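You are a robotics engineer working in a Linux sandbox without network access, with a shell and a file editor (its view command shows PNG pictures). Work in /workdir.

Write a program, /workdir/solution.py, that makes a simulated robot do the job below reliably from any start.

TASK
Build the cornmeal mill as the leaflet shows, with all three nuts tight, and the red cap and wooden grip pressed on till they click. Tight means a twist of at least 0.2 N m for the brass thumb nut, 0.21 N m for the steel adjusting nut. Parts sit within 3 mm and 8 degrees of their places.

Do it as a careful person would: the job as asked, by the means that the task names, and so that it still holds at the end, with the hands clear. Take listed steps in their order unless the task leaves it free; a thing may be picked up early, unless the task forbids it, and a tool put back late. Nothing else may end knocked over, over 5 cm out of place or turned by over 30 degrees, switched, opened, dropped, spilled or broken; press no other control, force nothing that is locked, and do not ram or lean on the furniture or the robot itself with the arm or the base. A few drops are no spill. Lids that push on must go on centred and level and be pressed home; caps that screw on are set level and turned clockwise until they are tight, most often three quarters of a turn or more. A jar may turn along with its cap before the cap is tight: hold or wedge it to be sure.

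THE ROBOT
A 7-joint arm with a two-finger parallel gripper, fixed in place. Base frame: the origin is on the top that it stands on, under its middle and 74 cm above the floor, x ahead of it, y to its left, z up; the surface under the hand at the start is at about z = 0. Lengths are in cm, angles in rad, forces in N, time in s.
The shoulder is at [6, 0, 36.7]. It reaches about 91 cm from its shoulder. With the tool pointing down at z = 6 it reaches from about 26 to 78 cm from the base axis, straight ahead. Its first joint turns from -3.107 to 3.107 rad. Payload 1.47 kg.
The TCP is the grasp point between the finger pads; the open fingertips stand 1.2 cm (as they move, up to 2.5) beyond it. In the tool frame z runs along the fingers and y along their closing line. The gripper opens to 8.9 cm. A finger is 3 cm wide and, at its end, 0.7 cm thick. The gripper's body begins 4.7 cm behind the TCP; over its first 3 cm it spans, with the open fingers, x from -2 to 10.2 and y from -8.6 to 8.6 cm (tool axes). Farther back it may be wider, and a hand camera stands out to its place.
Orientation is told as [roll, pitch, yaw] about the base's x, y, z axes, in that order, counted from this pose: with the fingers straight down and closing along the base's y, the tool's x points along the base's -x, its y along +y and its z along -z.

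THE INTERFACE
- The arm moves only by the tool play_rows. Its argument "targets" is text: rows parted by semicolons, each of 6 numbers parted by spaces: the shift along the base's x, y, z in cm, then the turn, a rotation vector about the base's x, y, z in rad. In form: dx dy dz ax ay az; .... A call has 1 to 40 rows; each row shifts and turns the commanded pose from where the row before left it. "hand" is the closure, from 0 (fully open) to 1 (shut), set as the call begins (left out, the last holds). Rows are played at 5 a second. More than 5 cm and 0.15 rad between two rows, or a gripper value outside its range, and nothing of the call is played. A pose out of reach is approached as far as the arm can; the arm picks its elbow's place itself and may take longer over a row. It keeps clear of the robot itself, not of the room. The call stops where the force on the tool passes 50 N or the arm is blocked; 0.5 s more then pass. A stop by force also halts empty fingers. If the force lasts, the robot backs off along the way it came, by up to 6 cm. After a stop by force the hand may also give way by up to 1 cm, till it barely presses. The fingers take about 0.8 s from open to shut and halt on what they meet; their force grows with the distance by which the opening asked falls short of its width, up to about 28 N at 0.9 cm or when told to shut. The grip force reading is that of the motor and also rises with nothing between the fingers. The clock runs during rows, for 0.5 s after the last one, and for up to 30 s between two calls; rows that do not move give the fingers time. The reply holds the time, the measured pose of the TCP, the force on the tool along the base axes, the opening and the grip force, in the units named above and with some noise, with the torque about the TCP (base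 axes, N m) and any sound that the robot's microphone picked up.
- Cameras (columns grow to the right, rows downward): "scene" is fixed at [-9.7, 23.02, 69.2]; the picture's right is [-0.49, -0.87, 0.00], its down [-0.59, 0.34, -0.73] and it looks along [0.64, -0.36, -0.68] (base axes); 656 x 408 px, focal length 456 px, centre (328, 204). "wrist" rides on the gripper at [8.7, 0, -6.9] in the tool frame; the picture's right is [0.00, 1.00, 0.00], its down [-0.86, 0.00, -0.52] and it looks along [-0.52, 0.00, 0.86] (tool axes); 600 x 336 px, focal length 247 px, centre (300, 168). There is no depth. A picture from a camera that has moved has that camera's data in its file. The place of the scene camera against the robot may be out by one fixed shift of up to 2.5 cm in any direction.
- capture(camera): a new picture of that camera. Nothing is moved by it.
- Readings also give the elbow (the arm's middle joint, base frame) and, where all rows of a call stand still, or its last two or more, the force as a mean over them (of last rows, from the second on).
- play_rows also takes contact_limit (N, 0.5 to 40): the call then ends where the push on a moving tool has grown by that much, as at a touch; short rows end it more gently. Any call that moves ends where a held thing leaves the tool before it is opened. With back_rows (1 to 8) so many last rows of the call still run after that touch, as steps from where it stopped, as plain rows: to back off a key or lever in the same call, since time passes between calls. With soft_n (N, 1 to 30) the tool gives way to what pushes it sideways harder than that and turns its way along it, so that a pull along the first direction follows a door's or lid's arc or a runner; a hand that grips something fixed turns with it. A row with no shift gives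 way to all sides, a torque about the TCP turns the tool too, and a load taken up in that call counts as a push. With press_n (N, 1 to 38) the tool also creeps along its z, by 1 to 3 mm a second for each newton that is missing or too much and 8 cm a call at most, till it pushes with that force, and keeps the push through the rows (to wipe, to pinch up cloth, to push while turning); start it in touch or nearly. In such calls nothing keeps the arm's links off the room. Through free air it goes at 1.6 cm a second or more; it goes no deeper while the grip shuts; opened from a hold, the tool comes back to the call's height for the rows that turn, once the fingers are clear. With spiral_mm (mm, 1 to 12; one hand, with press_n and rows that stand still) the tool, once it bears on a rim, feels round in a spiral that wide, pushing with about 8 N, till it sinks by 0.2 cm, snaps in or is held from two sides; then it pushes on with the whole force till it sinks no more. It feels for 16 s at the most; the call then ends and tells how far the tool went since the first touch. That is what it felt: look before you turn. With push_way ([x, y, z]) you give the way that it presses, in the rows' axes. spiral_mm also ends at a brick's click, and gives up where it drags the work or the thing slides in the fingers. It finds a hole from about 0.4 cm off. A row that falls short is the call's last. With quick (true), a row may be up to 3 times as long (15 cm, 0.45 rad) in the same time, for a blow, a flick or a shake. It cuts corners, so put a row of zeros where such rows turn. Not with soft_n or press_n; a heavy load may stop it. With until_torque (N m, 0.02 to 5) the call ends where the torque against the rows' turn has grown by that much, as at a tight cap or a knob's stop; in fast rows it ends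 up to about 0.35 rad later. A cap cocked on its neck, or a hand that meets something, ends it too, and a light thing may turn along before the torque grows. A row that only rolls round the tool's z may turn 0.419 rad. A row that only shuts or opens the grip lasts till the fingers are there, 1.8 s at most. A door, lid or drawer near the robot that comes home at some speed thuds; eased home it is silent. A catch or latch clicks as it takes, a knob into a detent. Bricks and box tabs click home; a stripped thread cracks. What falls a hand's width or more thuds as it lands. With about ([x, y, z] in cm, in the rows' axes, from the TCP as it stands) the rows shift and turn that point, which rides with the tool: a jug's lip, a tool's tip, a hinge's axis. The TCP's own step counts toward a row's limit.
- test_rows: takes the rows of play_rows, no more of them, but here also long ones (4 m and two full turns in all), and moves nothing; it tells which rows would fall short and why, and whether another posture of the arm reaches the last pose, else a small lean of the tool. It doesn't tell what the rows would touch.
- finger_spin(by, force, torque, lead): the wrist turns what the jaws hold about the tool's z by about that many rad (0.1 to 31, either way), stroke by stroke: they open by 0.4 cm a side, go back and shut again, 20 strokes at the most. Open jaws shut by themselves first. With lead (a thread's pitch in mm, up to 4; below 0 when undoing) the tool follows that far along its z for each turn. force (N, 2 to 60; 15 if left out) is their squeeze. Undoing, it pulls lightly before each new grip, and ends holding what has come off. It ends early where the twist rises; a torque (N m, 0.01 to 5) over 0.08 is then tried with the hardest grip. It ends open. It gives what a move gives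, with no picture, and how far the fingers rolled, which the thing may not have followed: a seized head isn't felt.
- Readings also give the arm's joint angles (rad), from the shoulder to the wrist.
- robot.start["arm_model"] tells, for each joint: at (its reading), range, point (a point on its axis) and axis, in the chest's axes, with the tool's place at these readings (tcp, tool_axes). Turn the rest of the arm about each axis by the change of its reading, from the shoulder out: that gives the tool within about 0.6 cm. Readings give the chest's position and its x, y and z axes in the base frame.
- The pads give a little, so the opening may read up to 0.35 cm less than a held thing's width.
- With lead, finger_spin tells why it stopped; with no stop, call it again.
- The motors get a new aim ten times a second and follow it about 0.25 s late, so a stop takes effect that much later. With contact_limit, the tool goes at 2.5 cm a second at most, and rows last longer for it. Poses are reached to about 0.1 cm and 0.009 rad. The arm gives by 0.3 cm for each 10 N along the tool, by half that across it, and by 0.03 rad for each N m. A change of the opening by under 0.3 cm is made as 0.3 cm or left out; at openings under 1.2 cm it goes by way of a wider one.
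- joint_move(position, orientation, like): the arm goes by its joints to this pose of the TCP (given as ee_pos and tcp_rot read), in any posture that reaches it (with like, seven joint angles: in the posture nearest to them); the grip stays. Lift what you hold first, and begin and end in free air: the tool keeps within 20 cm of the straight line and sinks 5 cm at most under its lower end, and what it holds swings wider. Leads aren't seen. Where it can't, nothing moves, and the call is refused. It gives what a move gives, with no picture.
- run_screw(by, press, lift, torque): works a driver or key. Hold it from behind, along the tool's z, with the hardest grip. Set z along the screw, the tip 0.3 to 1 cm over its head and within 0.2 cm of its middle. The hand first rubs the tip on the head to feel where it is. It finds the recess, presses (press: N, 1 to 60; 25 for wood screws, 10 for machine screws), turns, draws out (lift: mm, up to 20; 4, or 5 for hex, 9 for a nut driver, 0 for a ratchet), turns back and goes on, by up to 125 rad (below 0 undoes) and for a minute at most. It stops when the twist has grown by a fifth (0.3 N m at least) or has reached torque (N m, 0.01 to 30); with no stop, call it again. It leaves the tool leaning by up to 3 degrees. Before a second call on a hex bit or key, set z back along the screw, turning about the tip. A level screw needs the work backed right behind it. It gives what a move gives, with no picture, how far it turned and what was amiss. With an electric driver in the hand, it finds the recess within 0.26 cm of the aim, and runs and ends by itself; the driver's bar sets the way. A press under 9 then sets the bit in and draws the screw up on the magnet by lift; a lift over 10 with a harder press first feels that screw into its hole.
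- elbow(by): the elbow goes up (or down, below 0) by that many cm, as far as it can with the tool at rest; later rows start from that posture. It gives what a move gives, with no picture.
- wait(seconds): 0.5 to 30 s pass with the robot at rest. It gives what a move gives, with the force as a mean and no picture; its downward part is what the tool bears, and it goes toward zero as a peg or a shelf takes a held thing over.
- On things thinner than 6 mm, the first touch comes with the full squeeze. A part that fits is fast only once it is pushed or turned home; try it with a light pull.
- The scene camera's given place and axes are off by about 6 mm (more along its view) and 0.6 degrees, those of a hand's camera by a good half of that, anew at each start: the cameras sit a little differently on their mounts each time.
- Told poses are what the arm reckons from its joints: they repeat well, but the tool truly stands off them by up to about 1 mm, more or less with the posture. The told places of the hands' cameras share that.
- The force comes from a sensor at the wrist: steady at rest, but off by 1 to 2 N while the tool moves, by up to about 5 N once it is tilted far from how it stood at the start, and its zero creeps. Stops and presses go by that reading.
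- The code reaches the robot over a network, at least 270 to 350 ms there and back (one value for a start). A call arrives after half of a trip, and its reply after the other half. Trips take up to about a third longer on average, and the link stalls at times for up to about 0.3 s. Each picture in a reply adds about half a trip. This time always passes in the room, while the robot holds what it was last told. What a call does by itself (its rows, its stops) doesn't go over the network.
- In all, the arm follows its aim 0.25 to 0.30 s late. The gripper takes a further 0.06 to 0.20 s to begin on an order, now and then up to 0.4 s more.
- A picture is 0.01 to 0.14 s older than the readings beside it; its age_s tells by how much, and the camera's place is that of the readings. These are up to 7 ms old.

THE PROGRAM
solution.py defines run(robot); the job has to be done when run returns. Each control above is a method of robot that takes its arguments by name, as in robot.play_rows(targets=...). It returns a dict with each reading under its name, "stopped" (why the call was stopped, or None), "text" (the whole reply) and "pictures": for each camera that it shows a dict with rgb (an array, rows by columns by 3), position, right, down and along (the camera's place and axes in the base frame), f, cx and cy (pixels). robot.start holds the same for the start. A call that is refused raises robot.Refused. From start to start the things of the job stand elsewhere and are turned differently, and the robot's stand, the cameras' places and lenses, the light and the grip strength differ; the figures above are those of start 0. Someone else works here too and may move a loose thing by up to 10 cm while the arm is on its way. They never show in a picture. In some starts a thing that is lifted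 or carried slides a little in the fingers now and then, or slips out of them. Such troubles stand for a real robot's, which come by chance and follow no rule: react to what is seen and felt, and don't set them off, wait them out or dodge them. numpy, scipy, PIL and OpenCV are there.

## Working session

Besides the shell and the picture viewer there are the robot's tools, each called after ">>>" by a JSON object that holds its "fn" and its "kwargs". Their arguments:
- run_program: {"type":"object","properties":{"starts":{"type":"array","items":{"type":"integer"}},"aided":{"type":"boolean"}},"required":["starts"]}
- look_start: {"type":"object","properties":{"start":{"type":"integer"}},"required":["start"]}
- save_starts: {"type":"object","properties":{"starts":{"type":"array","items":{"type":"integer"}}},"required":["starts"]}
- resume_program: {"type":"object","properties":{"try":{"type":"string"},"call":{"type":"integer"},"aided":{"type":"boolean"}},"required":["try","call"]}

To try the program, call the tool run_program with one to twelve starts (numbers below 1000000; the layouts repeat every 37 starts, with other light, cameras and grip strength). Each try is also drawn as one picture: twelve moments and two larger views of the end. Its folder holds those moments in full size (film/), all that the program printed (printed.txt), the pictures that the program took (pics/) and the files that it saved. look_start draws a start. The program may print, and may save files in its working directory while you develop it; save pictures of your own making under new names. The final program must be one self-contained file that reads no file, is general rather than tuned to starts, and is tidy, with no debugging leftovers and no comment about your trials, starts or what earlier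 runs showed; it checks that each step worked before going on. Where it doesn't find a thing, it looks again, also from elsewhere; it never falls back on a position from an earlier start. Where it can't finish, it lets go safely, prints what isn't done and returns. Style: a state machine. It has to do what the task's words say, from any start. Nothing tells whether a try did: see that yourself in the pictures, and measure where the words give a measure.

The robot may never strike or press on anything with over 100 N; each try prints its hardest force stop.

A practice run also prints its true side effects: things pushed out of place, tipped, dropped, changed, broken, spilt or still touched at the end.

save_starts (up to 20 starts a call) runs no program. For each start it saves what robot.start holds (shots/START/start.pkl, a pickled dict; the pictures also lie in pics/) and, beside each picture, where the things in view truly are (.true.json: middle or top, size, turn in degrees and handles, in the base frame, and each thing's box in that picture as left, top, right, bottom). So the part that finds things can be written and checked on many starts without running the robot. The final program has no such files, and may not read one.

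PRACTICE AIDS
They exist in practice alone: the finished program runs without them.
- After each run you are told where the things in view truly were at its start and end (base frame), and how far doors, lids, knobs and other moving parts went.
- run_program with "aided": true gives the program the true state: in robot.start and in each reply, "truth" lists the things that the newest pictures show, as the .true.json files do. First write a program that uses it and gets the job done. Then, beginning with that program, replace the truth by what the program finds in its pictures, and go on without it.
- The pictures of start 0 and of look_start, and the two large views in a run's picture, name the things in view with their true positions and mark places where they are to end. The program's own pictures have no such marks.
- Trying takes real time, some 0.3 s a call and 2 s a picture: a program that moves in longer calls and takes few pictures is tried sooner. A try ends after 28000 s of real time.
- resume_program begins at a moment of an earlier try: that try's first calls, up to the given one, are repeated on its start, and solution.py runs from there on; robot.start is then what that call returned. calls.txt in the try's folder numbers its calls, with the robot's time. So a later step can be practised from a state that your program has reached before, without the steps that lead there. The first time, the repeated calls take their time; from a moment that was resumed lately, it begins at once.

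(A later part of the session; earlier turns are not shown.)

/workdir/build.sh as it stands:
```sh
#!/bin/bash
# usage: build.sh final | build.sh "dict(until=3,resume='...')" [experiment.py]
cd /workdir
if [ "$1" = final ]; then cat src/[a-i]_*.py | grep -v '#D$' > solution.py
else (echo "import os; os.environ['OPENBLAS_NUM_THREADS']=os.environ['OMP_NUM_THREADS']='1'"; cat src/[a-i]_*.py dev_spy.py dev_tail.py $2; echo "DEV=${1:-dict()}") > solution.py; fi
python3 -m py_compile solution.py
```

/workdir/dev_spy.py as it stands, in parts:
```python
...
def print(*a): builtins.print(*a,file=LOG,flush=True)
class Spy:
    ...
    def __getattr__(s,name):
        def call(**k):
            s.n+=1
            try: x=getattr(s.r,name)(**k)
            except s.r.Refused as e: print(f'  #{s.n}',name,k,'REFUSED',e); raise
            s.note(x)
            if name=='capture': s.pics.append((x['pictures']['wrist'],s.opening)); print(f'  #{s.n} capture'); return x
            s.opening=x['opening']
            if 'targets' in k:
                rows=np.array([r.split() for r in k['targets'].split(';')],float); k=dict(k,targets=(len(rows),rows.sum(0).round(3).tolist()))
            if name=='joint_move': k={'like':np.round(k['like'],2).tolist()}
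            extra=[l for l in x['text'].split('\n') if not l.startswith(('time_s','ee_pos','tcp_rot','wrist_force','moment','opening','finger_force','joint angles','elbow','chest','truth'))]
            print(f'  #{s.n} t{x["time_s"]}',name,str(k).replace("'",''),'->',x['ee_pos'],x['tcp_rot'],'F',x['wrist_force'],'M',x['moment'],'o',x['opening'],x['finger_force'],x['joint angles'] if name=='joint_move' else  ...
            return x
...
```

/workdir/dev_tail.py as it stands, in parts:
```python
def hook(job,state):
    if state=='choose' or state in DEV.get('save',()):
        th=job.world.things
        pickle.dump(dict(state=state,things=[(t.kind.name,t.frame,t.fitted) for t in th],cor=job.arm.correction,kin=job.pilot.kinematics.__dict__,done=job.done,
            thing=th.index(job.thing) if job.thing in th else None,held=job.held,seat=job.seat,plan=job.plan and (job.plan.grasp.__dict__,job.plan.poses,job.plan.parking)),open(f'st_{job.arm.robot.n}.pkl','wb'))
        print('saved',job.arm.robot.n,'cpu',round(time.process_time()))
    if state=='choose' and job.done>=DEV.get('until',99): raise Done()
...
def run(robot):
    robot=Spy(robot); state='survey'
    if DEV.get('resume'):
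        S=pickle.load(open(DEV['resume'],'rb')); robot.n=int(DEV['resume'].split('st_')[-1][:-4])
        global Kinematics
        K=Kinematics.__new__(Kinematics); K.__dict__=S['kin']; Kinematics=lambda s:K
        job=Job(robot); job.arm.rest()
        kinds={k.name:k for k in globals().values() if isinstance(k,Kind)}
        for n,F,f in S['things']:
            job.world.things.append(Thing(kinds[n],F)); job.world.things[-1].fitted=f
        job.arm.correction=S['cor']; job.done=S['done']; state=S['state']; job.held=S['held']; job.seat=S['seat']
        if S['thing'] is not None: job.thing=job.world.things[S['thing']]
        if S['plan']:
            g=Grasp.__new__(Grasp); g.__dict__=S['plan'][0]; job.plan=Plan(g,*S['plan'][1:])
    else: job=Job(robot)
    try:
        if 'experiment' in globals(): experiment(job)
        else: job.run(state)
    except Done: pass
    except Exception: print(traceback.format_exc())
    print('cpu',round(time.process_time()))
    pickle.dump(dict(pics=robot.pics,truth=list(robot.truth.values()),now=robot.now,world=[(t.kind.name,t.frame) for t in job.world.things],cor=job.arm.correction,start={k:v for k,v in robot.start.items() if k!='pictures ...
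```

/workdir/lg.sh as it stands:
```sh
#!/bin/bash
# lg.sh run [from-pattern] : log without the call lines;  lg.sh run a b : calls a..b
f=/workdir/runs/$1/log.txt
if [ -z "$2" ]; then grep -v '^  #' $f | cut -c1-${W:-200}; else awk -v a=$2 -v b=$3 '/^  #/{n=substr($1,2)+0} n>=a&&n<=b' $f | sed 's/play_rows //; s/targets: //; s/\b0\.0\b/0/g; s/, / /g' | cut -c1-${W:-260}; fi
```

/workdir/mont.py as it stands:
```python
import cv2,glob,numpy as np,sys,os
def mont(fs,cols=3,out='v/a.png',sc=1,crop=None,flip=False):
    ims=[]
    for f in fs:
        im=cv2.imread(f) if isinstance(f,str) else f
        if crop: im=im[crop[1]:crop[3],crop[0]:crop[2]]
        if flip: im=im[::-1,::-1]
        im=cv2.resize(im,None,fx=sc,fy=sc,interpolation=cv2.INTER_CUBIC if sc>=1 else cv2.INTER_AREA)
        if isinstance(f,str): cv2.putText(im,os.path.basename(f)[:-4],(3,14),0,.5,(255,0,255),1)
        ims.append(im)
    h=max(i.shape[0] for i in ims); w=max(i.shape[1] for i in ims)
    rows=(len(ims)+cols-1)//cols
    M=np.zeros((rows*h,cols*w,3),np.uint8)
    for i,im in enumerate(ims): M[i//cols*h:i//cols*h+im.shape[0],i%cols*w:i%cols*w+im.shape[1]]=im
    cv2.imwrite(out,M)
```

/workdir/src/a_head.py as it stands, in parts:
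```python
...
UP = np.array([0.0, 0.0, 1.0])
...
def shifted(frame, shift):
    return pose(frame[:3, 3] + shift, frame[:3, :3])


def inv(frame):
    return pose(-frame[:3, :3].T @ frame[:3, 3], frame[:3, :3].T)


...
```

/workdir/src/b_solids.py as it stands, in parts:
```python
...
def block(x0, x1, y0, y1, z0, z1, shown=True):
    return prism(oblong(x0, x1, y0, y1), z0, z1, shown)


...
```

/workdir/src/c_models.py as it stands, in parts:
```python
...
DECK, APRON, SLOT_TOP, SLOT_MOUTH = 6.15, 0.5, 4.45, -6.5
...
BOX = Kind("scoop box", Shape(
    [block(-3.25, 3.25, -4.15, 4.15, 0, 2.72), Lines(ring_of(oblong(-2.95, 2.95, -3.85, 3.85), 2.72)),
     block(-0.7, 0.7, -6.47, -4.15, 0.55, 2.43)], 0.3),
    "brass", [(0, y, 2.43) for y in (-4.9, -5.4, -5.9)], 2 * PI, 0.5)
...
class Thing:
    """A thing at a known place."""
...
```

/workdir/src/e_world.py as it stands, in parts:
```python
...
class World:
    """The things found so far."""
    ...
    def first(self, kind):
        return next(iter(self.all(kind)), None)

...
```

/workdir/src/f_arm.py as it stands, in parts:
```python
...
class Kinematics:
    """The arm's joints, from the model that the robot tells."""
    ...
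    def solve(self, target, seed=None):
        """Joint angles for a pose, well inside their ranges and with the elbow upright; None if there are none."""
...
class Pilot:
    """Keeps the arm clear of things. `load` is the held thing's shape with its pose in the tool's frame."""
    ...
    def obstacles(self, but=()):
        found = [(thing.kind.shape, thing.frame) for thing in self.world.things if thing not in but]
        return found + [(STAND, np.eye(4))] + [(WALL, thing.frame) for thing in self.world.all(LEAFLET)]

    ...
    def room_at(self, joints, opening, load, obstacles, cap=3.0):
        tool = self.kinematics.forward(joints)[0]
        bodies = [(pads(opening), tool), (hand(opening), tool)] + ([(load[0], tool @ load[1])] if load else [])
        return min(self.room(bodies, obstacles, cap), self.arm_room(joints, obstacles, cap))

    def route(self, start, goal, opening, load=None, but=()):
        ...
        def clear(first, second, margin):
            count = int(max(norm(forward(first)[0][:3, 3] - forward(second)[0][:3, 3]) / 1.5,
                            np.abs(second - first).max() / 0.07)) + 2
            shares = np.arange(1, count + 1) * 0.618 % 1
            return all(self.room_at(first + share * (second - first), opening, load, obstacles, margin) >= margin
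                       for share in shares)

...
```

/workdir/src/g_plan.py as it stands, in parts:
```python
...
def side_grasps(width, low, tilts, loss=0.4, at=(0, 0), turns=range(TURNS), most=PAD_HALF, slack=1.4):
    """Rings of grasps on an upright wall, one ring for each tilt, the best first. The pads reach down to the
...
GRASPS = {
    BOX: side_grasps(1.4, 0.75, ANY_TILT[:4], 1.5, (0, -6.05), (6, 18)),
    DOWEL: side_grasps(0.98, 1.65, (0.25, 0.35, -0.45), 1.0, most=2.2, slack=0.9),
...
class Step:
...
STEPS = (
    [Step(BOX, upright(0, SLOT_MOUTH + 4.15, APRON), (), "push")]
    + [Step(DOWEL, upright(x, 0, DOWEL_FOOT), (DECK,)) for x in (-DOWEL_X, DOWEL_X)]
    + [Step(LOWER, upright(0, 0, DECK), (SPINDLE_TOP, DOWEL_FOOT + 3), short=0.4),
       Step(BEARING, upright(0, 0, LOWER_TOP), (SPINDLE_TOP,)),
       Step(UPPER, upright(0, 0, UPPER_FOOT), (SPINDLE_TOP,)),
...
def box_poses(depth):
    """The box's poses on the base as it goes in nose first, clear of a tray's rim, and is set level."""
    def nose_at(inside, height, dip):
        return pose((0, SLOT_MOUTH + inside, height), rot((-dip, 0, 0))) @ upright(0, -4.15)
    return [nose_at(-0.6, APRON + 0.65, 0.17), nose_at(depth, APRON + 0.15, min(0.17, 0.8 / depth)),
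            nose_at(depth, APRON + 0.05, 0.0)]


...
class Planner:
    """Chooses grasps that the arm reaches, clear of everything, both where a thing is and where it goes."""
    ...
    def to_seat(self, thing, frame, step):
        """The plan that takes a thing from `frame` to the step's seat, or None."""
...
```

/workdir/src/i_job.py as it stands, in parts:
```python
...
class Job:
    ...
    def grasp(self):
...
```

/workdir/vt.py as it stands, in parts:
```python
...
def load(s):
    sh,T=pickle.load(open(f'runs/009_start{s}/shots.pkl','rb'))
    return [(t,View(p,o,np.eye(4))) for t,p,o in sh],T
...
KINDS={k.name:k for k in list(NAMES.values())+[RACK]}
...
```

```bash
cd /workdir && cat >> vt.py <<'E'
def loads(path):
    S=pickle.load(open('runs/'+path+'.pkl','rb')); W=World()
    for n,F,f in S['things']: W.things.append(Thing(KINDS[n],F)); W.things[-1].fitted=f
    K=Kinematics.__new__(Kinematics); K.__dict__=S['kin']
    return S,W,K,Planner(Pilot(None,K,W))
E
sed -i 's/    except Exception: print(traceback.format_exc())/    except Exception:\n        print(traceback.format_exc(limit=-3)); DEV["save"]=("end",); hook(job,"end")/; s/held=job.held,seat=job.seat,/held=job.held,seat=job.seat,joints=job.arm.joints,/' dev_tail.py
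sed -i "s/'elbow','chest','truth'))/'elbow','chest','truth','joints allow','mean force'))/" dev_spy.py
python3 - <<'E'
from t8 import *
S,W,K,P=loads('011_start2/st_50'); th=W.first(BOX); p=P.to_seat(th,th.frame,STEPS[0]); held=inv(p.grasp.frame); ob=P.pilot.obstacles((th,))
print(p.poses[0],p.grasp.frame)
q0=K.solve(shifted(th.frame@p.grasp.frame,2.5*UP)); print(q0,P.pilot.room_at(q0,1.6,(BOX.shape,held),ob))
for z in (0,2.5,5,10,15,20):
    T=shifted(p.poses[0],z*UP)@p.grasp.frame; q=K.solve(T); print(z,q,q is not None and P.pilot.room_at(q,1.6,(BOX.shape,held),ob))
    q=K.solve(shifted(th.frame@p.grasp.frame,(2.5+z)*UP),q0); print('   ',q,q is not None and P.pilot.room_at(q,1.6,(BOX.shape,held),ob))
E
```

```text
[[-0.192 -0.967 -0.166 57.619]
 [ 0.981 -0.189 -0.033 29.82 ]
 [ 0.    -0.169  0.986  1.852]
 [ 0.     0.     0.     1.   ]] [[-0.    -1.     0.     0.   ]
 [-1.     0.     0.    -6.05 ]
 [ 0.     0.    -1.     3.246]
 [ 0.     0.     0.     1.   ]]
[0.592 0.215 0.    2.832 0.    0.094 2.16 ] 1.9171940419364324
0 [ 0.536  0.882 -0.035  1.591 -0.055  0.508  0.369] 0.21999480011859696
    [0.592 0.215 0.    2.832 0.    0.094 2.16 ] 1.9171940419364324
2.5 [ 0.535  0.827 -0.033  1.607 -0.056  0.547  0.367] 0.18077882889960328
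    [0.592 0.094 0.    2.849 0.    0.199 2.16 ] 3.0
5 [ 0.534  0.774 -0.031  1.618 -0.057  0.589  0.365] 0.5507878026171547
    [ 0.592 -0.024  0.     2.857  0.     0.308  2.16 ] 3.0
10 [ 0.531  0.681 -0.027  1.617 -0.057  0.683  0.36 ] 3.0
    [ 0.592 -0.236  0.     2.845  0.     0.533  2.16 ] 3.0
15 [ 0.529  0.602 -0.023  1.591 -0.056  0.787  0.355] 3.0
    [ 0.592 -0.4    0.     2.797  0.     0.745  2.16 ] 3.0
20 [ 0.528  0.541 -0.02   1.539 -0.055  0.901  0.349] 3.0
    [ 0.592 -0.516  0.     2.717  0.     0.94   2.16 ] 3.0
```

```bash
cd /workdir && python3 - <<'E'
s=open('src/f_arm.py').read()
s=s.replace("obstacles, margin) >= margin\n","obstacles, margin + 0.1) > margin\n")
open('src/f_arm.py','w').write(s)
s=open('src/g_plan.py').read()
s=s.replace("nose_at(-0.6, APRON + 0.65, 0.17)","nose_at(-1.1, APRON + 0.65, 0.17)").replace("BOX: side_grasps(1.4,","BOX: side_grasps(1.6,")
open('src/g_plan.py','w').write(s)
s=open('src/c_models.py').read()
s=s.replace("block(-0.7, 0.7, -6.47, -4.15, 0.55, 2.43)","block(-0.78, 0.78, -6.47, -4.15, 0.55, 2.43)")
open('src/c_models.py','w').write(s)
E
./build.sh "dict(until=7,resume='/workdir/runs/011_start2/st_50.pkl')"; cat runs/011_start2/calls.txt | sed -n '48,52p' | cut -c1-150
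```

```text
48 83.0 s joint_move
49 84.3 s wait
50 84.7 s capture
51 102.3 s play_rows
52 106.9 s joint_move
```

>>> {"fn": "resume_program", "kwargs": {"try": "011_start2", "call": 50, "aided": true}}

```text
start 2: the program ran to its end; ended at 129 s after 26 calls; force stops 0; side effects: mill box is still touched; picture: runs/012_start2/film.png
truly, at the start (base frame, cm): cornmeal mill base middle [48.4, 28.0, 10.3], turned 101.0 degrees; meal scoop box middle [30.8, 21.6, 1.8], turned 0.0 degrees; steel dowel middle [16.0, 40.5, 2.2], turned 0.0 degrees; steel dowel middle [21.0, 40.5, 2.2], turned 0.0 degrees; lower grinding burr middle [16.5, 32.5, 1.3], turned 0.0 degrees; bronze bearing middle [24.0, 32.5, 0.9], turned 0.0 degrees; upper grinding burr middle [31.2, 38.0, 4.7], turned 0.0 degrees; green burr housing middle [74.5, 39.0, 3.3], turned 0.0 degrees; cream hopper middle [82.2, 28.5, 2.5], turned 0.0 degrees; green crank middle [73.2, 2.2, 1.8], turned 152.0 degrees; black spacer middle [16.0, 18.0, 0.9], turned 0.0 degrees; brass thumb nut middle [16.0, 25.0, 1.3], turned 0.0 degrees; brass thumb nut middle [23.0, 25.0, 1.3], turned 0.0 degrees; steel adjusting nut middle [23.0, 18.0, 1.1], turned 0.0 degrees; red spindle cap middle [68.0, 21.5, 1.3], turned 0.0 degrees; wooden crank grip middle [69.0, 29.0, 2.8], turned 0.0 degrees
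truly, at the end (base frame, cm): cornmeal mill base middle [48.4, 28.0, 10.3], turned 101.0 degrees; meal scoop box middle [58.3, 30.2, 3.4], turned 99.0 degrees; lower grinding burr middle [16.5, 32.5, 1.3], turned 0.0 degrees; upper grinding burr middle [31.2, 38.0, 4.7], turned 0.0 degrees; green burr housing middle [74.5, 39.0, 3.3], turned 0.0 degrees; cream hopper middle [82.2, 28.5, 2.5], turned 0.0 degrees; green crank middle [73.2, 2.2, 1.8], turned 152.0 degrees; black spacer middle [16.0, 18.0, 0.9], turned 0.0 degrees; brass thumb nut middle [16.0, 25.0, 1.3], turned 0.0 degrees; steel adjusting nut middle [23.0, 18.0, 1.1], turned 0.0 degrees; red spindle cap middle [68.0, 21.5, 1.3], turned 0.0 degrees; wooden crank grip middle [69.0, 29.0, 2.8], turned 0.0 degrees; pale yellow enamel tray middle [76.0, 29.0, 0.6], turned 0.0 degrees; mill leaflet middle [50.0, 54.7, 13.3], turned 0.0 degrees; speckled enamel tray middle [24.0, 29.0, 0.8], turned 0.0 degrees
```

```bash
cd /workdir && ls && ./lg.sh 012_start2 50 90
```

```text
__pycache__
build.sh
d1.py
d2.py
d3.py
d4.py
d5.py
dev_spy.py
dev_tail.py
dims.py
geo.py
hand.py
he.pkl
kin.py
lg.sh
mont.py
ov.py
pics
runs
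shots
solution.py
src
start0
t1.py
t2.py
t3.py
t4.py
t5.py
t6.py
t7.py
t8.py
t9.py
v
vt.py
x1.py
xlib.py
  #51 t86.4 wait {seconds: 0.5} -> [24.38 26.21 20.9] [-0.004 0.3 -1.538] F [0.2 0.2 0.1] M [-0.03 0.03 0.01] o 0 22.5   
== choose scoop box
saved 51 cpu 1
== approach scoop box
  #52 t88.6 {(4 [0 0 0 0 0 0]) hand: 0.6629213483146068} -> [24.38 26.21 20.9] [-0.004 0.3 -1.529] F [0.2 0.4 -0.1] M [-0.05 0.03 0.01] o 2.99 0.1   
  #53 t93.3 joint_move {like: [0.59 0.05 0 2.85 0 0.24 2.16]} -> [30.87 16.66 9.67] [-0.003 -0.001 1.574] F [0.5 0.2 -0.1] M [-0.04 0.07 0] o 2.99 0.1 [0.553 0.044 0.035 2.857 -0.009 0.237 2.164]  
  #54 t94.6 wait {seconds: 0.5} -> [30.86 16.67 9.67] [-0.003 -0.001 1.576] F [0.4 0.3 -0.2] M [-0.04 0.05 0] o 2.99 0.2   
  #55 capture
confirm scoop box 0.54 [-0.091  0.057 -0.   ] -0.002130984435098515
== grasp scoop box
  #56 t97.4 {(4 [-0.097 0.087 -3.521 -0.001 0.003 -0.004]) contact_limit: 6} -> [30.83 16.76 6.16] [0 0.002 1.569] F [0.4 0 0.1] M [0 0.05 0] o 2.99 0.2   
  #57 t100.1 {(9 [-0.067 -0.003 -2.511 0.002 0 0.003]) contact_limit: 5} -> [30.76 16.82 3.61] [0 0.002 1.571] F [-0.2 0 0.2] M [0.01 -0.03 0] o 2.99 0.1   
  #58 t101.3 {(2 [0.003 -0.063 0.039 0 0 0])} -> [30.69 16.73 3.61] [0 0 1.569] F [0.2 -0.1 0.1] M [0.02 0.02 0] o 2.99 0   
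  #59 t102.5 {(2 [0.073 0.027 0.039 0 0 0])} -> [30.69 16.73 3.71] [0 0.002 1.569] F [0 0.2 -0.1] M [-0.03 -0.01 0] o 2.99 0   
  #60 t103.7 {(2 [0.073 0.027 -0.061 0 0 0])} -> [30.84 16.77 3.61] [0 0.002 1.569] F [0.1 -0.1 -0.1] M [0.01 0.02 0] o 2.99 0   
  #61 t105.0 {(2 [-0.077 -0.013 0.039 0 0 0])} -> [30.73 16.81 3.72] [0 0.002 1.569] F [0.2 -0.1 0] M [0.01 0.03 0] o 2.99 0   
  #62 t106.2 {(2 [0.033 -0.053 -0.071 0 0 0])} -> [30.83 16.76 3.6] [0 0 1.569] F [-0.1 -0.1 -0.3] M [0.01 -0.02 0.01] o 2.99 0   
  #63 t107.4 {(2 [-0.067 -0.003 0.049 0 0 0])} -> [30.68 16.74 3.6] [0 0.002 1.569] F [0.2 0.1 0] M [-0.01 0.03 0] o 2.99 0.1   
  #64 t109.4 {(4 [0 0 0 0 0 0]) hand: 1.0} -> [30.68 16.74 3.6] [0 0 1.569] F [0.2 0.1 0.1] M [0.02 0.01 0] o 1.58 27.8   
  #65 t110.7 wait {seconds: 0.5} -> [30.68 16.74 3.6] [0 0 1.569] F [0.2 -0.1 0.3] M [0.04 0.06 0] o 1.58 28.0   
  #66 capture
measure [-0.021  0.004 -0.002  0.003  0.13   0.03 ] (0.5082036569190754 0.1897810218978102)
held [ 0.026 -0.054  0.059] [-0.001 -0.002 -0.036]
  #67 t113.1 {(5 [0 0 2.5 0 0 0])} -> [30.69 16.68 6.2] [0 0.002 1.569] F [-0.2 -0.1 -0.3] M [-0.02 -0.03 0] o 1.58 27.9   
== slide scoop box
  #68 t115.5 {(7 [-0.014 0.021 20.987 -0 0 0.001])} -> [30.64 16.7 27.12] [0.002 0.004 1.571] F [0 -0.2 -1.1] M [0.01 -0.01 0] o 1.58 27.3   
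  #69 t118.5 joint_move {like: [0.53 0.54 -0.02 1.5 -0.05 0.93 0.37]} -> [63.51 30.77 27.2] [-0.007 0.176 -2.986] F [-0.3 0.1 -0.6] M [-0.01 -0.06 -0.01] o 1.58 28.2 [0.522 0.543 -0.019 1.506 -0.054 0.925 0.379]  
  #70 t120.8 {(7 [-0.03 0.028 -18.667 -0.001 0.004 0.001])} -> [63.51 30.81 8.54] [-0.011 0.171 -2.986] F [-0.1 0 -0.4] M [0 -0.03 0] o 1.58 27.7   
  #71 t122.1 wait {seconds: 0.5} -> [63.47 30.79 8.49] [-0.011 0.169 -2.986] F [0.1 0.1 -0.2] M [-0.02 0 -0.01] o 1.58 27.6   
  #72 capture
track [-0.079  0.003 -0.011 -0.003  0.035 -0.   ] (0.47518548672286476 0.19047619047619047) (0.4522260209330163 0.1897810218978102)
base 0.5 [0.007 0.355 0.039] [ 0.    -0.    -0.001]
  #73 t123.7 {(1 [0.019 0.348 -0.418 -0.004 -0.003 -0]) contact_limit: 5} -> [63.5 31.11 8.1] [-0.009 0.169 -2.986] F [0 0.3 -0.1] M [-0.05 -0.01 -0.01] o 1.58 27.8   
  #74 t125.8 {(6 [-0.011 0.028 -2.028 -0.002 -0.003 0]) contact_limit: 5} -> [63.52 31.17 6.08] [0.002 0.17 -2.984] F [0.2 0.1 0.3] M [-0.01 0.03 0] o 1.58 28.3   
  #75 t127.0 {(2 [-0.031 -0.032 -0.008 0.009 -0 0])} -> [63.5 31.16 6.1] [-0.004 0.171 -2.986] F [0.1 0.3 1.2] M [-0.12 0.08 0] o 1.58 27.8   
  #76 t128.8 {(25 [-7.256 -1.433 -0.98 -0.006 0.046 0.001]) contact_limit: 5} -> [62.79 30.86 5.95] [-0.007 0.168 -2.988] F [2.2 0.1 -0.5] M [-0.08 -0.06 -0.04] o 1.58 28.1  stopped in row 5: the force on the tool changed by as much as was asked; the commanded
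slide: the scoop box does not go into the slot
Traceback (most recent call last):
  File "solution.py" line 1637 in run
    else: job.run(state)
          ~~~~~~~^^^^^^^
  File "solution.py" line 1349 in run
    state = getattr(self state)()
  File "solution.py" line 1531 in slide
    raise Setback("the scoop box does not go into the slot")
<run_path>.Setback: the scoop box does not go into the slot

saved 76 cpu 1
cpu 1
```

```bash
cd /workdir && wc -l src/* && cat src/a_head.py src/b_solids.py src/c_models.py
```

```text
   63 src/a_head.py
  153 src/b_solids.py
  171 src/c_models.py
  310 src/d_vision.py
   89 src/e_world.py
  223 src/f_arm.py
  223 src/g_plan.py
   98 src/h_scout.py
  252 src/i_job.py
 1582 total
"""Builds the cornmeal mill of the leaflet. Lengths are in cm, angles in rad, forces in N."""
import functools
import math

import cv2
import numpy as np
from scipy.spatial import ConvexHull
from scipy.spatial.transform import Rotation

PI = math.pi
UP = np.array([0.0, 0.0, 1.0])


# ---------------------------------------------------------------- poses (4 x 4 matrices)

def rot(vector):
    return cv2.Rodrigues(np.asarray(vector, float))[0]


def rotvec(matrix):
    return Rotation.from_matrix(matrix).as_rotvec()


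def pose(position=(0, 0, 0), axes=None):
    result = np.eye(4)
    result[:3, 3] = position
    if axes is not None:
        result[:3, :3] = axes
    return result


def upright(x=0.0, y=0.0, z=0.0, yaw=0.0):
    return pose((x, y, z), rot((0, 0, yaw)))


def shifted(frame, shift):
    return pose(frame[:3, 3] + shift, frame[:3, :3])


def inv(frame):
    return pose(-frame[:3, :3].T @ frame[:3, 3], frame[:3, :3].T)


def apply(frame, points):
    return np.asarray(points, float) @ frame[:3, :3].T + frame[:3, 3]


def yaw_of(frame):
    return math.atan2(frame[1, 0], frame[0, 0])


def lean_of(frame):
    return math.acos(min(1.0, max(-1.0, frame[2, 2])))


def wrap(angle, period=2 * PI):
    return (angle + period / 2) % period - period / 2


def norm(vector):
    return float(np.linalg.norm(vector))


# ---------------------------------------------------------------- solids and their edges

def line_samples(a, b, step):
    a, b = np.asarray(a, float), np.asarray(b, float)
    count = max(1, int(norm(b - a) / step + 0.37))
    points = a + (np.arange(count)[:, None] + 0.5) / count * (b - a)
    return points, np.tile((b - a) / norm(b - a), (count, 1))


def circle_samples(radius, z, at, step):
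    count = max(14, min(72, int(2 * PI * radius / step + 0.37)))
    angle = (np.arange(count) + 0.5) * 2 * PI / count
    cos, sin, zero = np.cos(angle), np.sin(angle), np.zeros(count)
    return np.c_[at[0] + radius * cos, at[1] + radius * sin, zero + z], np.c_[-sin, cos, zero]


def ring_of(corners, z):
    points = [(*corner, z) for corner in corners]
    return list(zip(points, points[1:] + points[:1]))


def oblong(x0, x1, y0, y1):
    return [(x0, y0), (x1, y0), (x1, y1), (x0, y1)]


def hexagon(radius):
    return [(radius * math.cos(PI / 6 + k * PI / 3), radius * math.sin(PI / 6 + k * PI / 3)) for k in range(6)]


class Lines:
    """Straight edges without a body."""
    planes = None

    def __init__(self, segments):
        self.segments = segments

    def edges(self, eye, step):
        return [line_samples(a, b, step) for a, b in self.segments]


class Hole:
    """The rim of a round hole."""
    planes = None

    def __init__(self, radius, z, at=(0, 0)):
        self.radius, self.z, self.at = radius, z, at

    def edges(self, eye, step):
        return [circle_samples(self.radius, self.z, self.at, step / 2)]


class Hull(Lines):
    """The convex body on some corners; only the given segments count as its visible edges."""

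    def __init__(self, corners, segments=()):
        super().__init__(segments)
        corners = np.asarray(corners, float)
        hull = ConvexHull(corners)
        faces, first = np.unique(hull.equations.round(5), axis=0, return_index=True)
        self.planes = hull.equations[first] * [1, 1, 1, -1]
        on_face = np.abs(corners @ faces[:, :3].T + faces[:, 3]) < 2e-3
        self.frame = [(corners[i], corners[j]) for i in hull.vertices for j in hull.vertices
                      if i < j and np.sum(on_face[i] & on_face[j]) > 1]
        self.corners = corners[hull.vertices]

    def skin(self, step):
        return np.vstack([self.corners, self.corners.mean(0)] + [line_samples(a, b, step)[0] for a, b in self.frame])


class Round:
    """An upright cylinder or cone; `rims` tells whether its lower and its upper rim show as edges."""

    def __init__(self, radius, z0, z1, top=None, at=(0, 0), rims=(True, True)):
        self.r0, self.r1 = radius, radius if top is None else top
        self.z0, self.z1, self.at, self.rims = z0, z1, np.asarray(at, float), rims
        self.slope = (self.r1 - self.r0) / (z1 - z0)
        angle = np.arange(20) * PI / 10
        normals = np.c_[np.cos(angle), np.sin(angle), np.full(20, -self.slope)]
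        offsets = normals[:, :2] @ self.at + 0.985 * self.r0 - self.slope * z0
        sides = np.c_[normals, offsets] / math.hypot(1, self.slope)
        self.planes = np.vstack([sides, [0, 0, 1, z1], [0, 0, -1, -z0]])

    def side(self, angle, step):
        way = np.array([math.cos(angle), math.sin(angle)])
        return line_samples([*(self.at + self.r0 * way), self.z0], [*(self.at + self.r1 * way), self.z1], step)

    def edges(self, eye, step):
        found = [circle_samples(r, z, self.at, step)
                 for r, z, shown in zip((self.r0, self.r1), (self.z0, self.z1), self.rims) if shown]
        away = eye[:2] - self.at
        ratio = (self.r0 + self.slope * (eye[2] - self.z0)) / max(norm(away), 1e-6)
        if abs(ratio) < 0.97:
            found += [self.side(math.atan2(away[1], away[0]) + sign * math.acos(ratio), step) for sign in (-1, 1)]
        return found

    def skin(self, step):
        return np.vstack([circle_samples(self.r0, self.z0, self.at, step)[0],
                          circle_samples(self.r1, self.z1, self.at, step)[0], [*self.at, (self.z0 + self.z1) / 2]]
                         + [self.side(k * PI / 3, step)[0] for k in range(6)])


def prism(corners, z0, z1, shown=True):
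    segments = ring_of(corners, z0) + ring_of(corners, z1) + [((*c, z0), (*c, z1)) for c in corners]
    return Hull([(*c, z) for c in corners for z in (z0, z1)], segments if shown else ())


def block(x0, x1, y0, y1, z0, z1, shown=True):
    return prism(oblong(x0, x1, y0, y1), z0, z1, shown)


class Shape:
    """Solids and bodiless edges that make up one rigid thing. `step` is the spacing of its edge samples."""

    def __init__(self, pieces, step=0.2):
        self.pieces, self.step = pieces, step
        self.solids = [piece for piece in pieces if piece.planes is not None]
        self.skin = np.vstack([solid.skin(max(0.5, step)) for solid in self.solids] or [np.zeros((1, 3))])
        self.low, self.high = self.skin.min(0), self.skin.max(0)
        self.middle, self.radius = (self.low + self.high) / 2, norm(self.high - self.low) / 2

    def hides(self, points, eye, grow=-0.02):
        """Which of the points the shape hides from the eye (all in its own frame)."""
        result = np.zeros(len(points), bool)
        rays = points - eye
        share = np.clip(rays @ (self.middle - eye) / (np.sum(rays * rays, 1) + 1e-9), 0, 1)
        if np.all(np.linalg.norm(eye + share[:, None] * rays - self.middle, axis=1) > self.radius + 0.2):
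            return result
        for solid in self.solids:
            normals, offsets = solid.planes[:, :3], solid.planes[:, 3] + grow
            start = points @ normals.T - offsets
            change = normals @ eye - offsets - start
            change[np.abs(change) < 1e-9] = 1e-9
            crossing = -start / change
            enter = np.where(change < 0, crossing, 0).max(1)
            leave = np.where(change > 0, crossing, 1).min(1)
            result |= np.maximum(enter, 0) < np.minimum(leave, 0.88)
        return result

    def edges(self, eye, step=None):
        """Points on the edges that the eye sees, and the edges' directions there."""
        found = [edge for piece in self.pieces for edge in piece.edges(eye, step or self.step)]
        points, tangents = np.vstack([e[0] for e in found]), np.vstack([e[1] for e in found])
        seen = ~self.hides(points, eye)
        return points[seen], tangents[seen]

    def distance(self, points, cap=3.0):
        """About how near the nearest of the points comes, up to `cap`; below zero if one is inside."""
        points = points[np.all((points > self.low - cap) & (points < self.high + cap), axis=1)]
        if not len(points):
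            return cap
        return min(cap, *(float((points @ s.planes[:, :3].T - s.planes[:, 3]).max(1).min()) for s in self.solids))


# ---------------------------------------------------------------- the robot's own shape (tool frame)

PAD_HALF = 1.5
WIDEST = 8.9
CAMERA_PITCH = 0.5433
CAMERA_MOUNT = pose((8.663, 0, -6.957), rot((0, -CAMERA_PITCH, 0)) @ rot((0, 0, PI / 2)))
ARM_AXIS = np.array([6.0, 0.0, 0.0])


def fingertip(opening):
    """How far the fingertips stand beyond the TCP: they swing on links of 5.5 cm."""
    return math.sqrt(5.5 ** 2 - (opening / 2 - 0.9) ** 2) - 3.0


@functools.lru_cache(maxsize=None)
def pads(opening):
    tip, gap = fingertip(opening), opening / 2
    return Shape([block(-PAD_HALF, PAD_HALF, *sorted((side * gap, side * (gap + 0.7))), tip - 3.9, tip)
                  for side in (-1, 1)])


@functools.lru_cache(maxsize=None)
def hand(opening):
    """All of the hand but its pads."""
    tip, gap = fingertip(opening), opening / 2
    reach = np.interp(opening, (0, 2.7, 5.7, WIDEST), (5.0, 6.2, 7.5, 8.6))
    level = np.interp(opening, (0, 2.7, 5.7, WIDEST), (-4.0, -4.3, -5.0, -6.4))
    palm = [(x * s, y * t, z) for x, y, z in ((2.0, 4.6, -4.7), (2.3, 5.1, -5.6), (3.75, 4.7, -14), (3.75, 3.8, -15))
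            for s in (-1, 1) for t in (-1, 1)]
    lens = [(x, y, z) for x in (-1.25, 1.25) for y in (-1.25, 1.25) for z in (-2.5, -0.2)]
    strut = [(x, y, z + t) for x, z in ((3.2, -12.4), (8.4, -8.9)) for y in (-0.5, 0.5) for t in (-0.5, 0.5)]
    pieces = [Hull(palm), Hull(apply(CAMERA_MOUNT, lens)), Hull(strut), block(-5.6, -3, -1.7, 1.7, -11.7, -8.2),
              Round(4.0, -19, -15), block(-1, 1, -5.4, -3, -17.5, -15.4)]
    for side in (-1, 1):
        knuckle = [(gap + 0.1, tip - 3.9), (gap + 1.5, tip - 3.8), (gap + 1.6, tip - 5), (gap * 0.3 + 0.2, -4.9),
                   (gap * 0.3 + 1.8, -5.5)]
        link = [(gap + 1.0, tip - 4.2), (gap + 3.5, tip - 5.3), (reach, level), (reach - 0.4, level - 1),
                (4.5, level - 2.4)]
        pieces += [block(-0.95, 0.95, *sorted((side * (gap + 0.7), side * (gap + 1.25))), tip - 4.2, tip - 0.95),
                   Hull([(x, side * y, z) for y, z in knuckle for x in (-1.55, 1.55)]),
                   Hull([(x, side * y, z) for y, z in link for x in (-0.7, 0.7)])]
    return Shape(pieces, 0.7)


def finger_edges(opening):
    """The fingers' outline as the wrist camera sees it."""
    tip, segments = fingertip(opening), []
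    for side in (-1, 1):
        face, back = side * (opening / 2 + FD[0]), side * (opening / 2 + FD[1])
        segments += [((1.5, back - side * 0.42, tip - FD[2]), (1.5, back - side * 0.08, tip - FD[2])),
                     ((1.2, face, tip - FD[3]), (-1.2, face, tip - FD[3])),
                     ((-FD[4], face, tip - 0.4), (-FD[4], face, tip - 3.0))]
    return Shape([Lines(segments)], 0.12)


FD = [0.0, 0.68, 0.11, 0.14, 1.42]
STAND = Shape([block(-13, 12.4, -12.7, 22.7, 5.8, 10.1), Round(11.3, 0, 6), Round(6.4, 10, 11.2, at=(6, 0)),
               Round(5.6, 10, 42, at=(6, 0)), Round(3.2, 10, 70, at=(0, 16))], 1.0)


# ---------------------------------------------------------------- the things (each in its own frame, foot at z = 0)

class Kind:
    """What a thing looks like: its shape, its colour at the `probes`, and the turn after which it looks
    the same (0 if it is round). It is searched for by its `outline` from above, at places `grid` apart."""

    def __init__(self, name, shape, colour, probes, period=0.0, grid=0.3):
        self.name, self.shape, self.colour, self.period, self.grid = name, shape, colour, period, grid
        self.probes = np.array(probes, float)
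        self.height = float(shape.high[2])
        points, tangents = shape.edges(np.array([0, -1.0, 500.0]))
        chosen = np.flatnonzero((np.abs(tangents[:, 2]) < 0.95) & (points[:, 2] > 0.05))
        chosen = chosen[(np.arange(min(40, len(chosen))) * 0.618 % 1 * len(chosen)).astype(int)]
        self.outline = points[chosen], tangents[chosen]


def around(radius, z):
    return [(radius * math.cos(k * PI / 3), radius * math.sin(k * PI / 3), z) for k in range(6)]


def disc(name, colour, radius, height, bore):
    return Kind(name, Shape([Round(radius, 0, height), Hole(bore, height)], 0.15), colour,
                around((radius + bore) / 2, height))


def tray(name, colour, rim):
    sides = ((-12.5, 12.5, -15.5, -14.8), (-12.5, 12.5, 14.8, 15.5), (-12.5, -11.8, -15.5, 15.5),
             (11.8, 12.5, -15.5, 15.5))
    outline = [((x, -13.5, rim + 0.01), (x, 13.5, rim + 0.01)) for x in (-12.45, 12.45)]
    outline += [((-10.5, y, rim + 0.01), (10.5, y, rim + 0.01)) for y in (-15.45, 15.45)]
    pieces = [block(*side, 0, rim, shown=False) for side in sides]
    shape = Shape(pieces + [Lines(outline)], 0.7)
    probes = [(x, y, TRAY_FLOOR + 0.05) for x in (-10.5, -3.5, 3.5, 10.5) for y in (-13.5, -4.5, 4.5, 13.5)]
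    return Kind(name, shape, colour, probes, PI, 1.0)


def on_leaflet(x, up, off=0.0):
    return x, up * math.sin(LEAFLET_LEAN) - off, up * math.cos(LEAFLET_LEAN)


TRAY_FLOOR = 0.4
DECK, APRON, SLOT_TOP, SLOT_MOUTH = 6.15, 0.5, 4.45, -6.5
SPINDLE_TOP, STUD_TOP, STUD_X, DOWEL_X, CRANK_PIN_X = 20.45, 8.4, 7.5, 1.8, 7.5
LEAFLET_LEAN, LEAFLET_HALF, LEAFLET_UP = 0.52, 21.7, 31.0

BASE = Kind("mill base", Shape(
    [block(-9.48, 9.48, -10.0, 6.48, 0, APRON), block(-9.48, 9.48, -6.48, 6.48, SLOT_TOP, DECK),
     block(-9.48, -3.47, -6.48, 6.48, APRON, SLOT_TOP), block(3.47, 9.48, -6.48, 6.48, APRON, SLOT_TOP),
     block(-3.5, 3.5, 2.2, 6.48, APRON, SLOT_TOP, shown=False),
     Round(0.39, DECK, SPINDLE_TOP - 0.05, rims=(False, True))]
    + [Hole(0.49, DECK, (x, 0)) for x in (-DOWEL_X, DOWEL_X)]
    + [Round(0.245, DECK, STUD_TOP - 0.04, at=(x, 0), rims=(False, False)) for x in (-STUD_X, STUD_X)], 0.4),
    "dark", [(x, y, DECK) for x in (-8, -4, 4, 8) for y in (-5, 5)] + [(x, -9, APRON) for x in (-7, 7)],
    2 * PI, 0.8)
LEAFLET = Kind("leaflet", Shape(
    [Hull([p for x in (-LEAFLET_HALF, LEAFLET_HALF)
           for p in (on_leaflet(x, 0), on_leaflet(x, LEAFLET_UP), (x, 18, 0))]),
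     Lines([(on_leaflet(x, 0, 0.05), on_leaflet(x, LEAFLET_UP, 0.05)) for x in (-LEAFLET_HALF, LEAFLET_HALF)]
           + [(on_leaflet(-LEAFLET_HALF, up, 0.05), on_leaflet(LEAFLET_HALF, up, 0.05))
              for up in (0.1, LEAFLET_UP)])], 1.0),
    "pale", [on_leaflet(x, up, 0.1) for x in (-20, -12.5, -4, 4, 12.5, 20) for up in (1.5, 9.5, 17)],
    2 * PI, 1.5)
WALL = Shape([block(-70, 70, 18.5, 30, 0, 90)], 5.0)
GREY_TRAY, YELLOW_TRAY = tray("grey tray", "grey", 1.6), tray("yellow tray", "lemon", 1.2)
RACK = Kind("dowel rack", Shape([block(-4.5, 4.5, -2, 2, 0, 1.12)], 0.3), "wood",
            [(x, y, 1.12) for x in (-3.8, 0, 3.8) for y in (-1.3, 1.3)], PI, 0.5)
BOX = Kind("scoop box", Shape(
    [block(-3.25, 3.25, -4.15, 4.15, 0, 2.72), Lines(ring_of(oblong(-2.95, 2.95, -3.85, 3.85), 2.72)),
     block(-0.78, 0.78, -6.47, -4.15, 0.55, 2.43)], 0.3),
    "brass", [(0, y, 2.43) for y in (-4.9, -5.4, -5.9)], 2 * PI, 0.5)
DOWEL = Kind("dowel", Shape([Round(0.49, 0, 2.9, rims=(False, True))], 0.12), "grey", [(0, 0, 2.9)])
LOWER = Kind("lower burr", Shape([Round(2.87, 0, 1.77), Hole(0.44, 1.77)]
                                 + [Hole(0.53, 1.77, (x, 0)) for x in (-DOWEL_X, DOWEL_X)]),
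             "grey", around(1.0, 1.77), PI)
BEARING = disc("bearing", "bronze", 1.06, 0.88, 0.42)
UPPER = Kind("upper burr", Shape([Round(2.88, 0, 1.57), Round(1.14, 1.57, 7.34), prism(hexagon(0.9), 7.34, 8.61),
                                  Hole(0.42, 8.61)]), "grey", around(2.0, 1.57), PI / 3)
HOUSING = Kind("housing", Shape(
    [Round(3.67, 0, 4.12), Round(2.59, 4.12, 5.78), Hole(2.19, 5.78), block(-8.78, 8.78, -1.19, 1.19, 0, 0.62)]
    + [Hole(0.35, 0.62, (x, 0)) for x in (-STUD_X, STUD_X)], 0.3), "green", around(3.15, 4.12), PI, 0.5)
THUMB_NUT = disc("thumb nut", "brass", 1.21, 1.76, 0.3)
HOPPER = Kind("hopper", Shape([Round(2.14, 0.88, 4.2, top=4.71, rims=(False, True)), Hole(4.28, 4.2),
                               Round(2.1, 0, 0.88, rims=(False, False))], 0.3), "pale", around(3.9, 4.2), grid=0.4)
CRANK = Kind("crank", Shape(
    [Round(1.7, 0, 1.18), Lines(ring_of(hexagon(0.946), 1.18)),
     Hull([(x, y, z) for x in (1.4, 8.49) for y in (-0.75, 0.75) for z in (0, 1.18)],
          [pair for z in (0, 1.18) for pair in ring_of(oblong(1.6, 8.49, -0.75, 0.75), z)[:3]]),
     Round(0.395, 1.18, 3.5, at=(CRANK_PIN_X, 0), rims=(False, True))]),
    "green", [(x, 0, 1.18) for x in (-1.3, 1.5, 3, 4.5, 6)], 2 * PI, 0.5)
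SPACER = disc("spacer", "dark", 1.45, 0.85, 0.43)
STEEL_NUT = disc("adjusting nut", "grey", 1.52, 1.36, 0.395)
GRIP = Kind("wooden grip", Shape([Round(1.08, 0, 2.7, rims=(True, False)),
                                  Round(1.15, 2.7, 3.4, top=1.47, rims=(False, False)),
                                  Round(1.47, 3.4, 4.2, rims=(False, True)),
                                  Round(1.3, 4.2, 4.8, top=0.6, rims=(False, False))], 0.15),
            "wood", around(0.8, 4.5))
CAP = Kind("red cap", Shape([Round(0.87, 0, 1.3), Round(0.75, 1.3, 1.7, top=0.3, rims=(False, False))], 0.12),
           "red", around(0.45, 1.5))


class Thing:
    """A thing at a known place."""

    def __init__(self, kind, frame):
        self.kind, self.frame, self.fitted = kind, frame, False

    @property
    def position(self):
        return self.frame[:3, 3]
```

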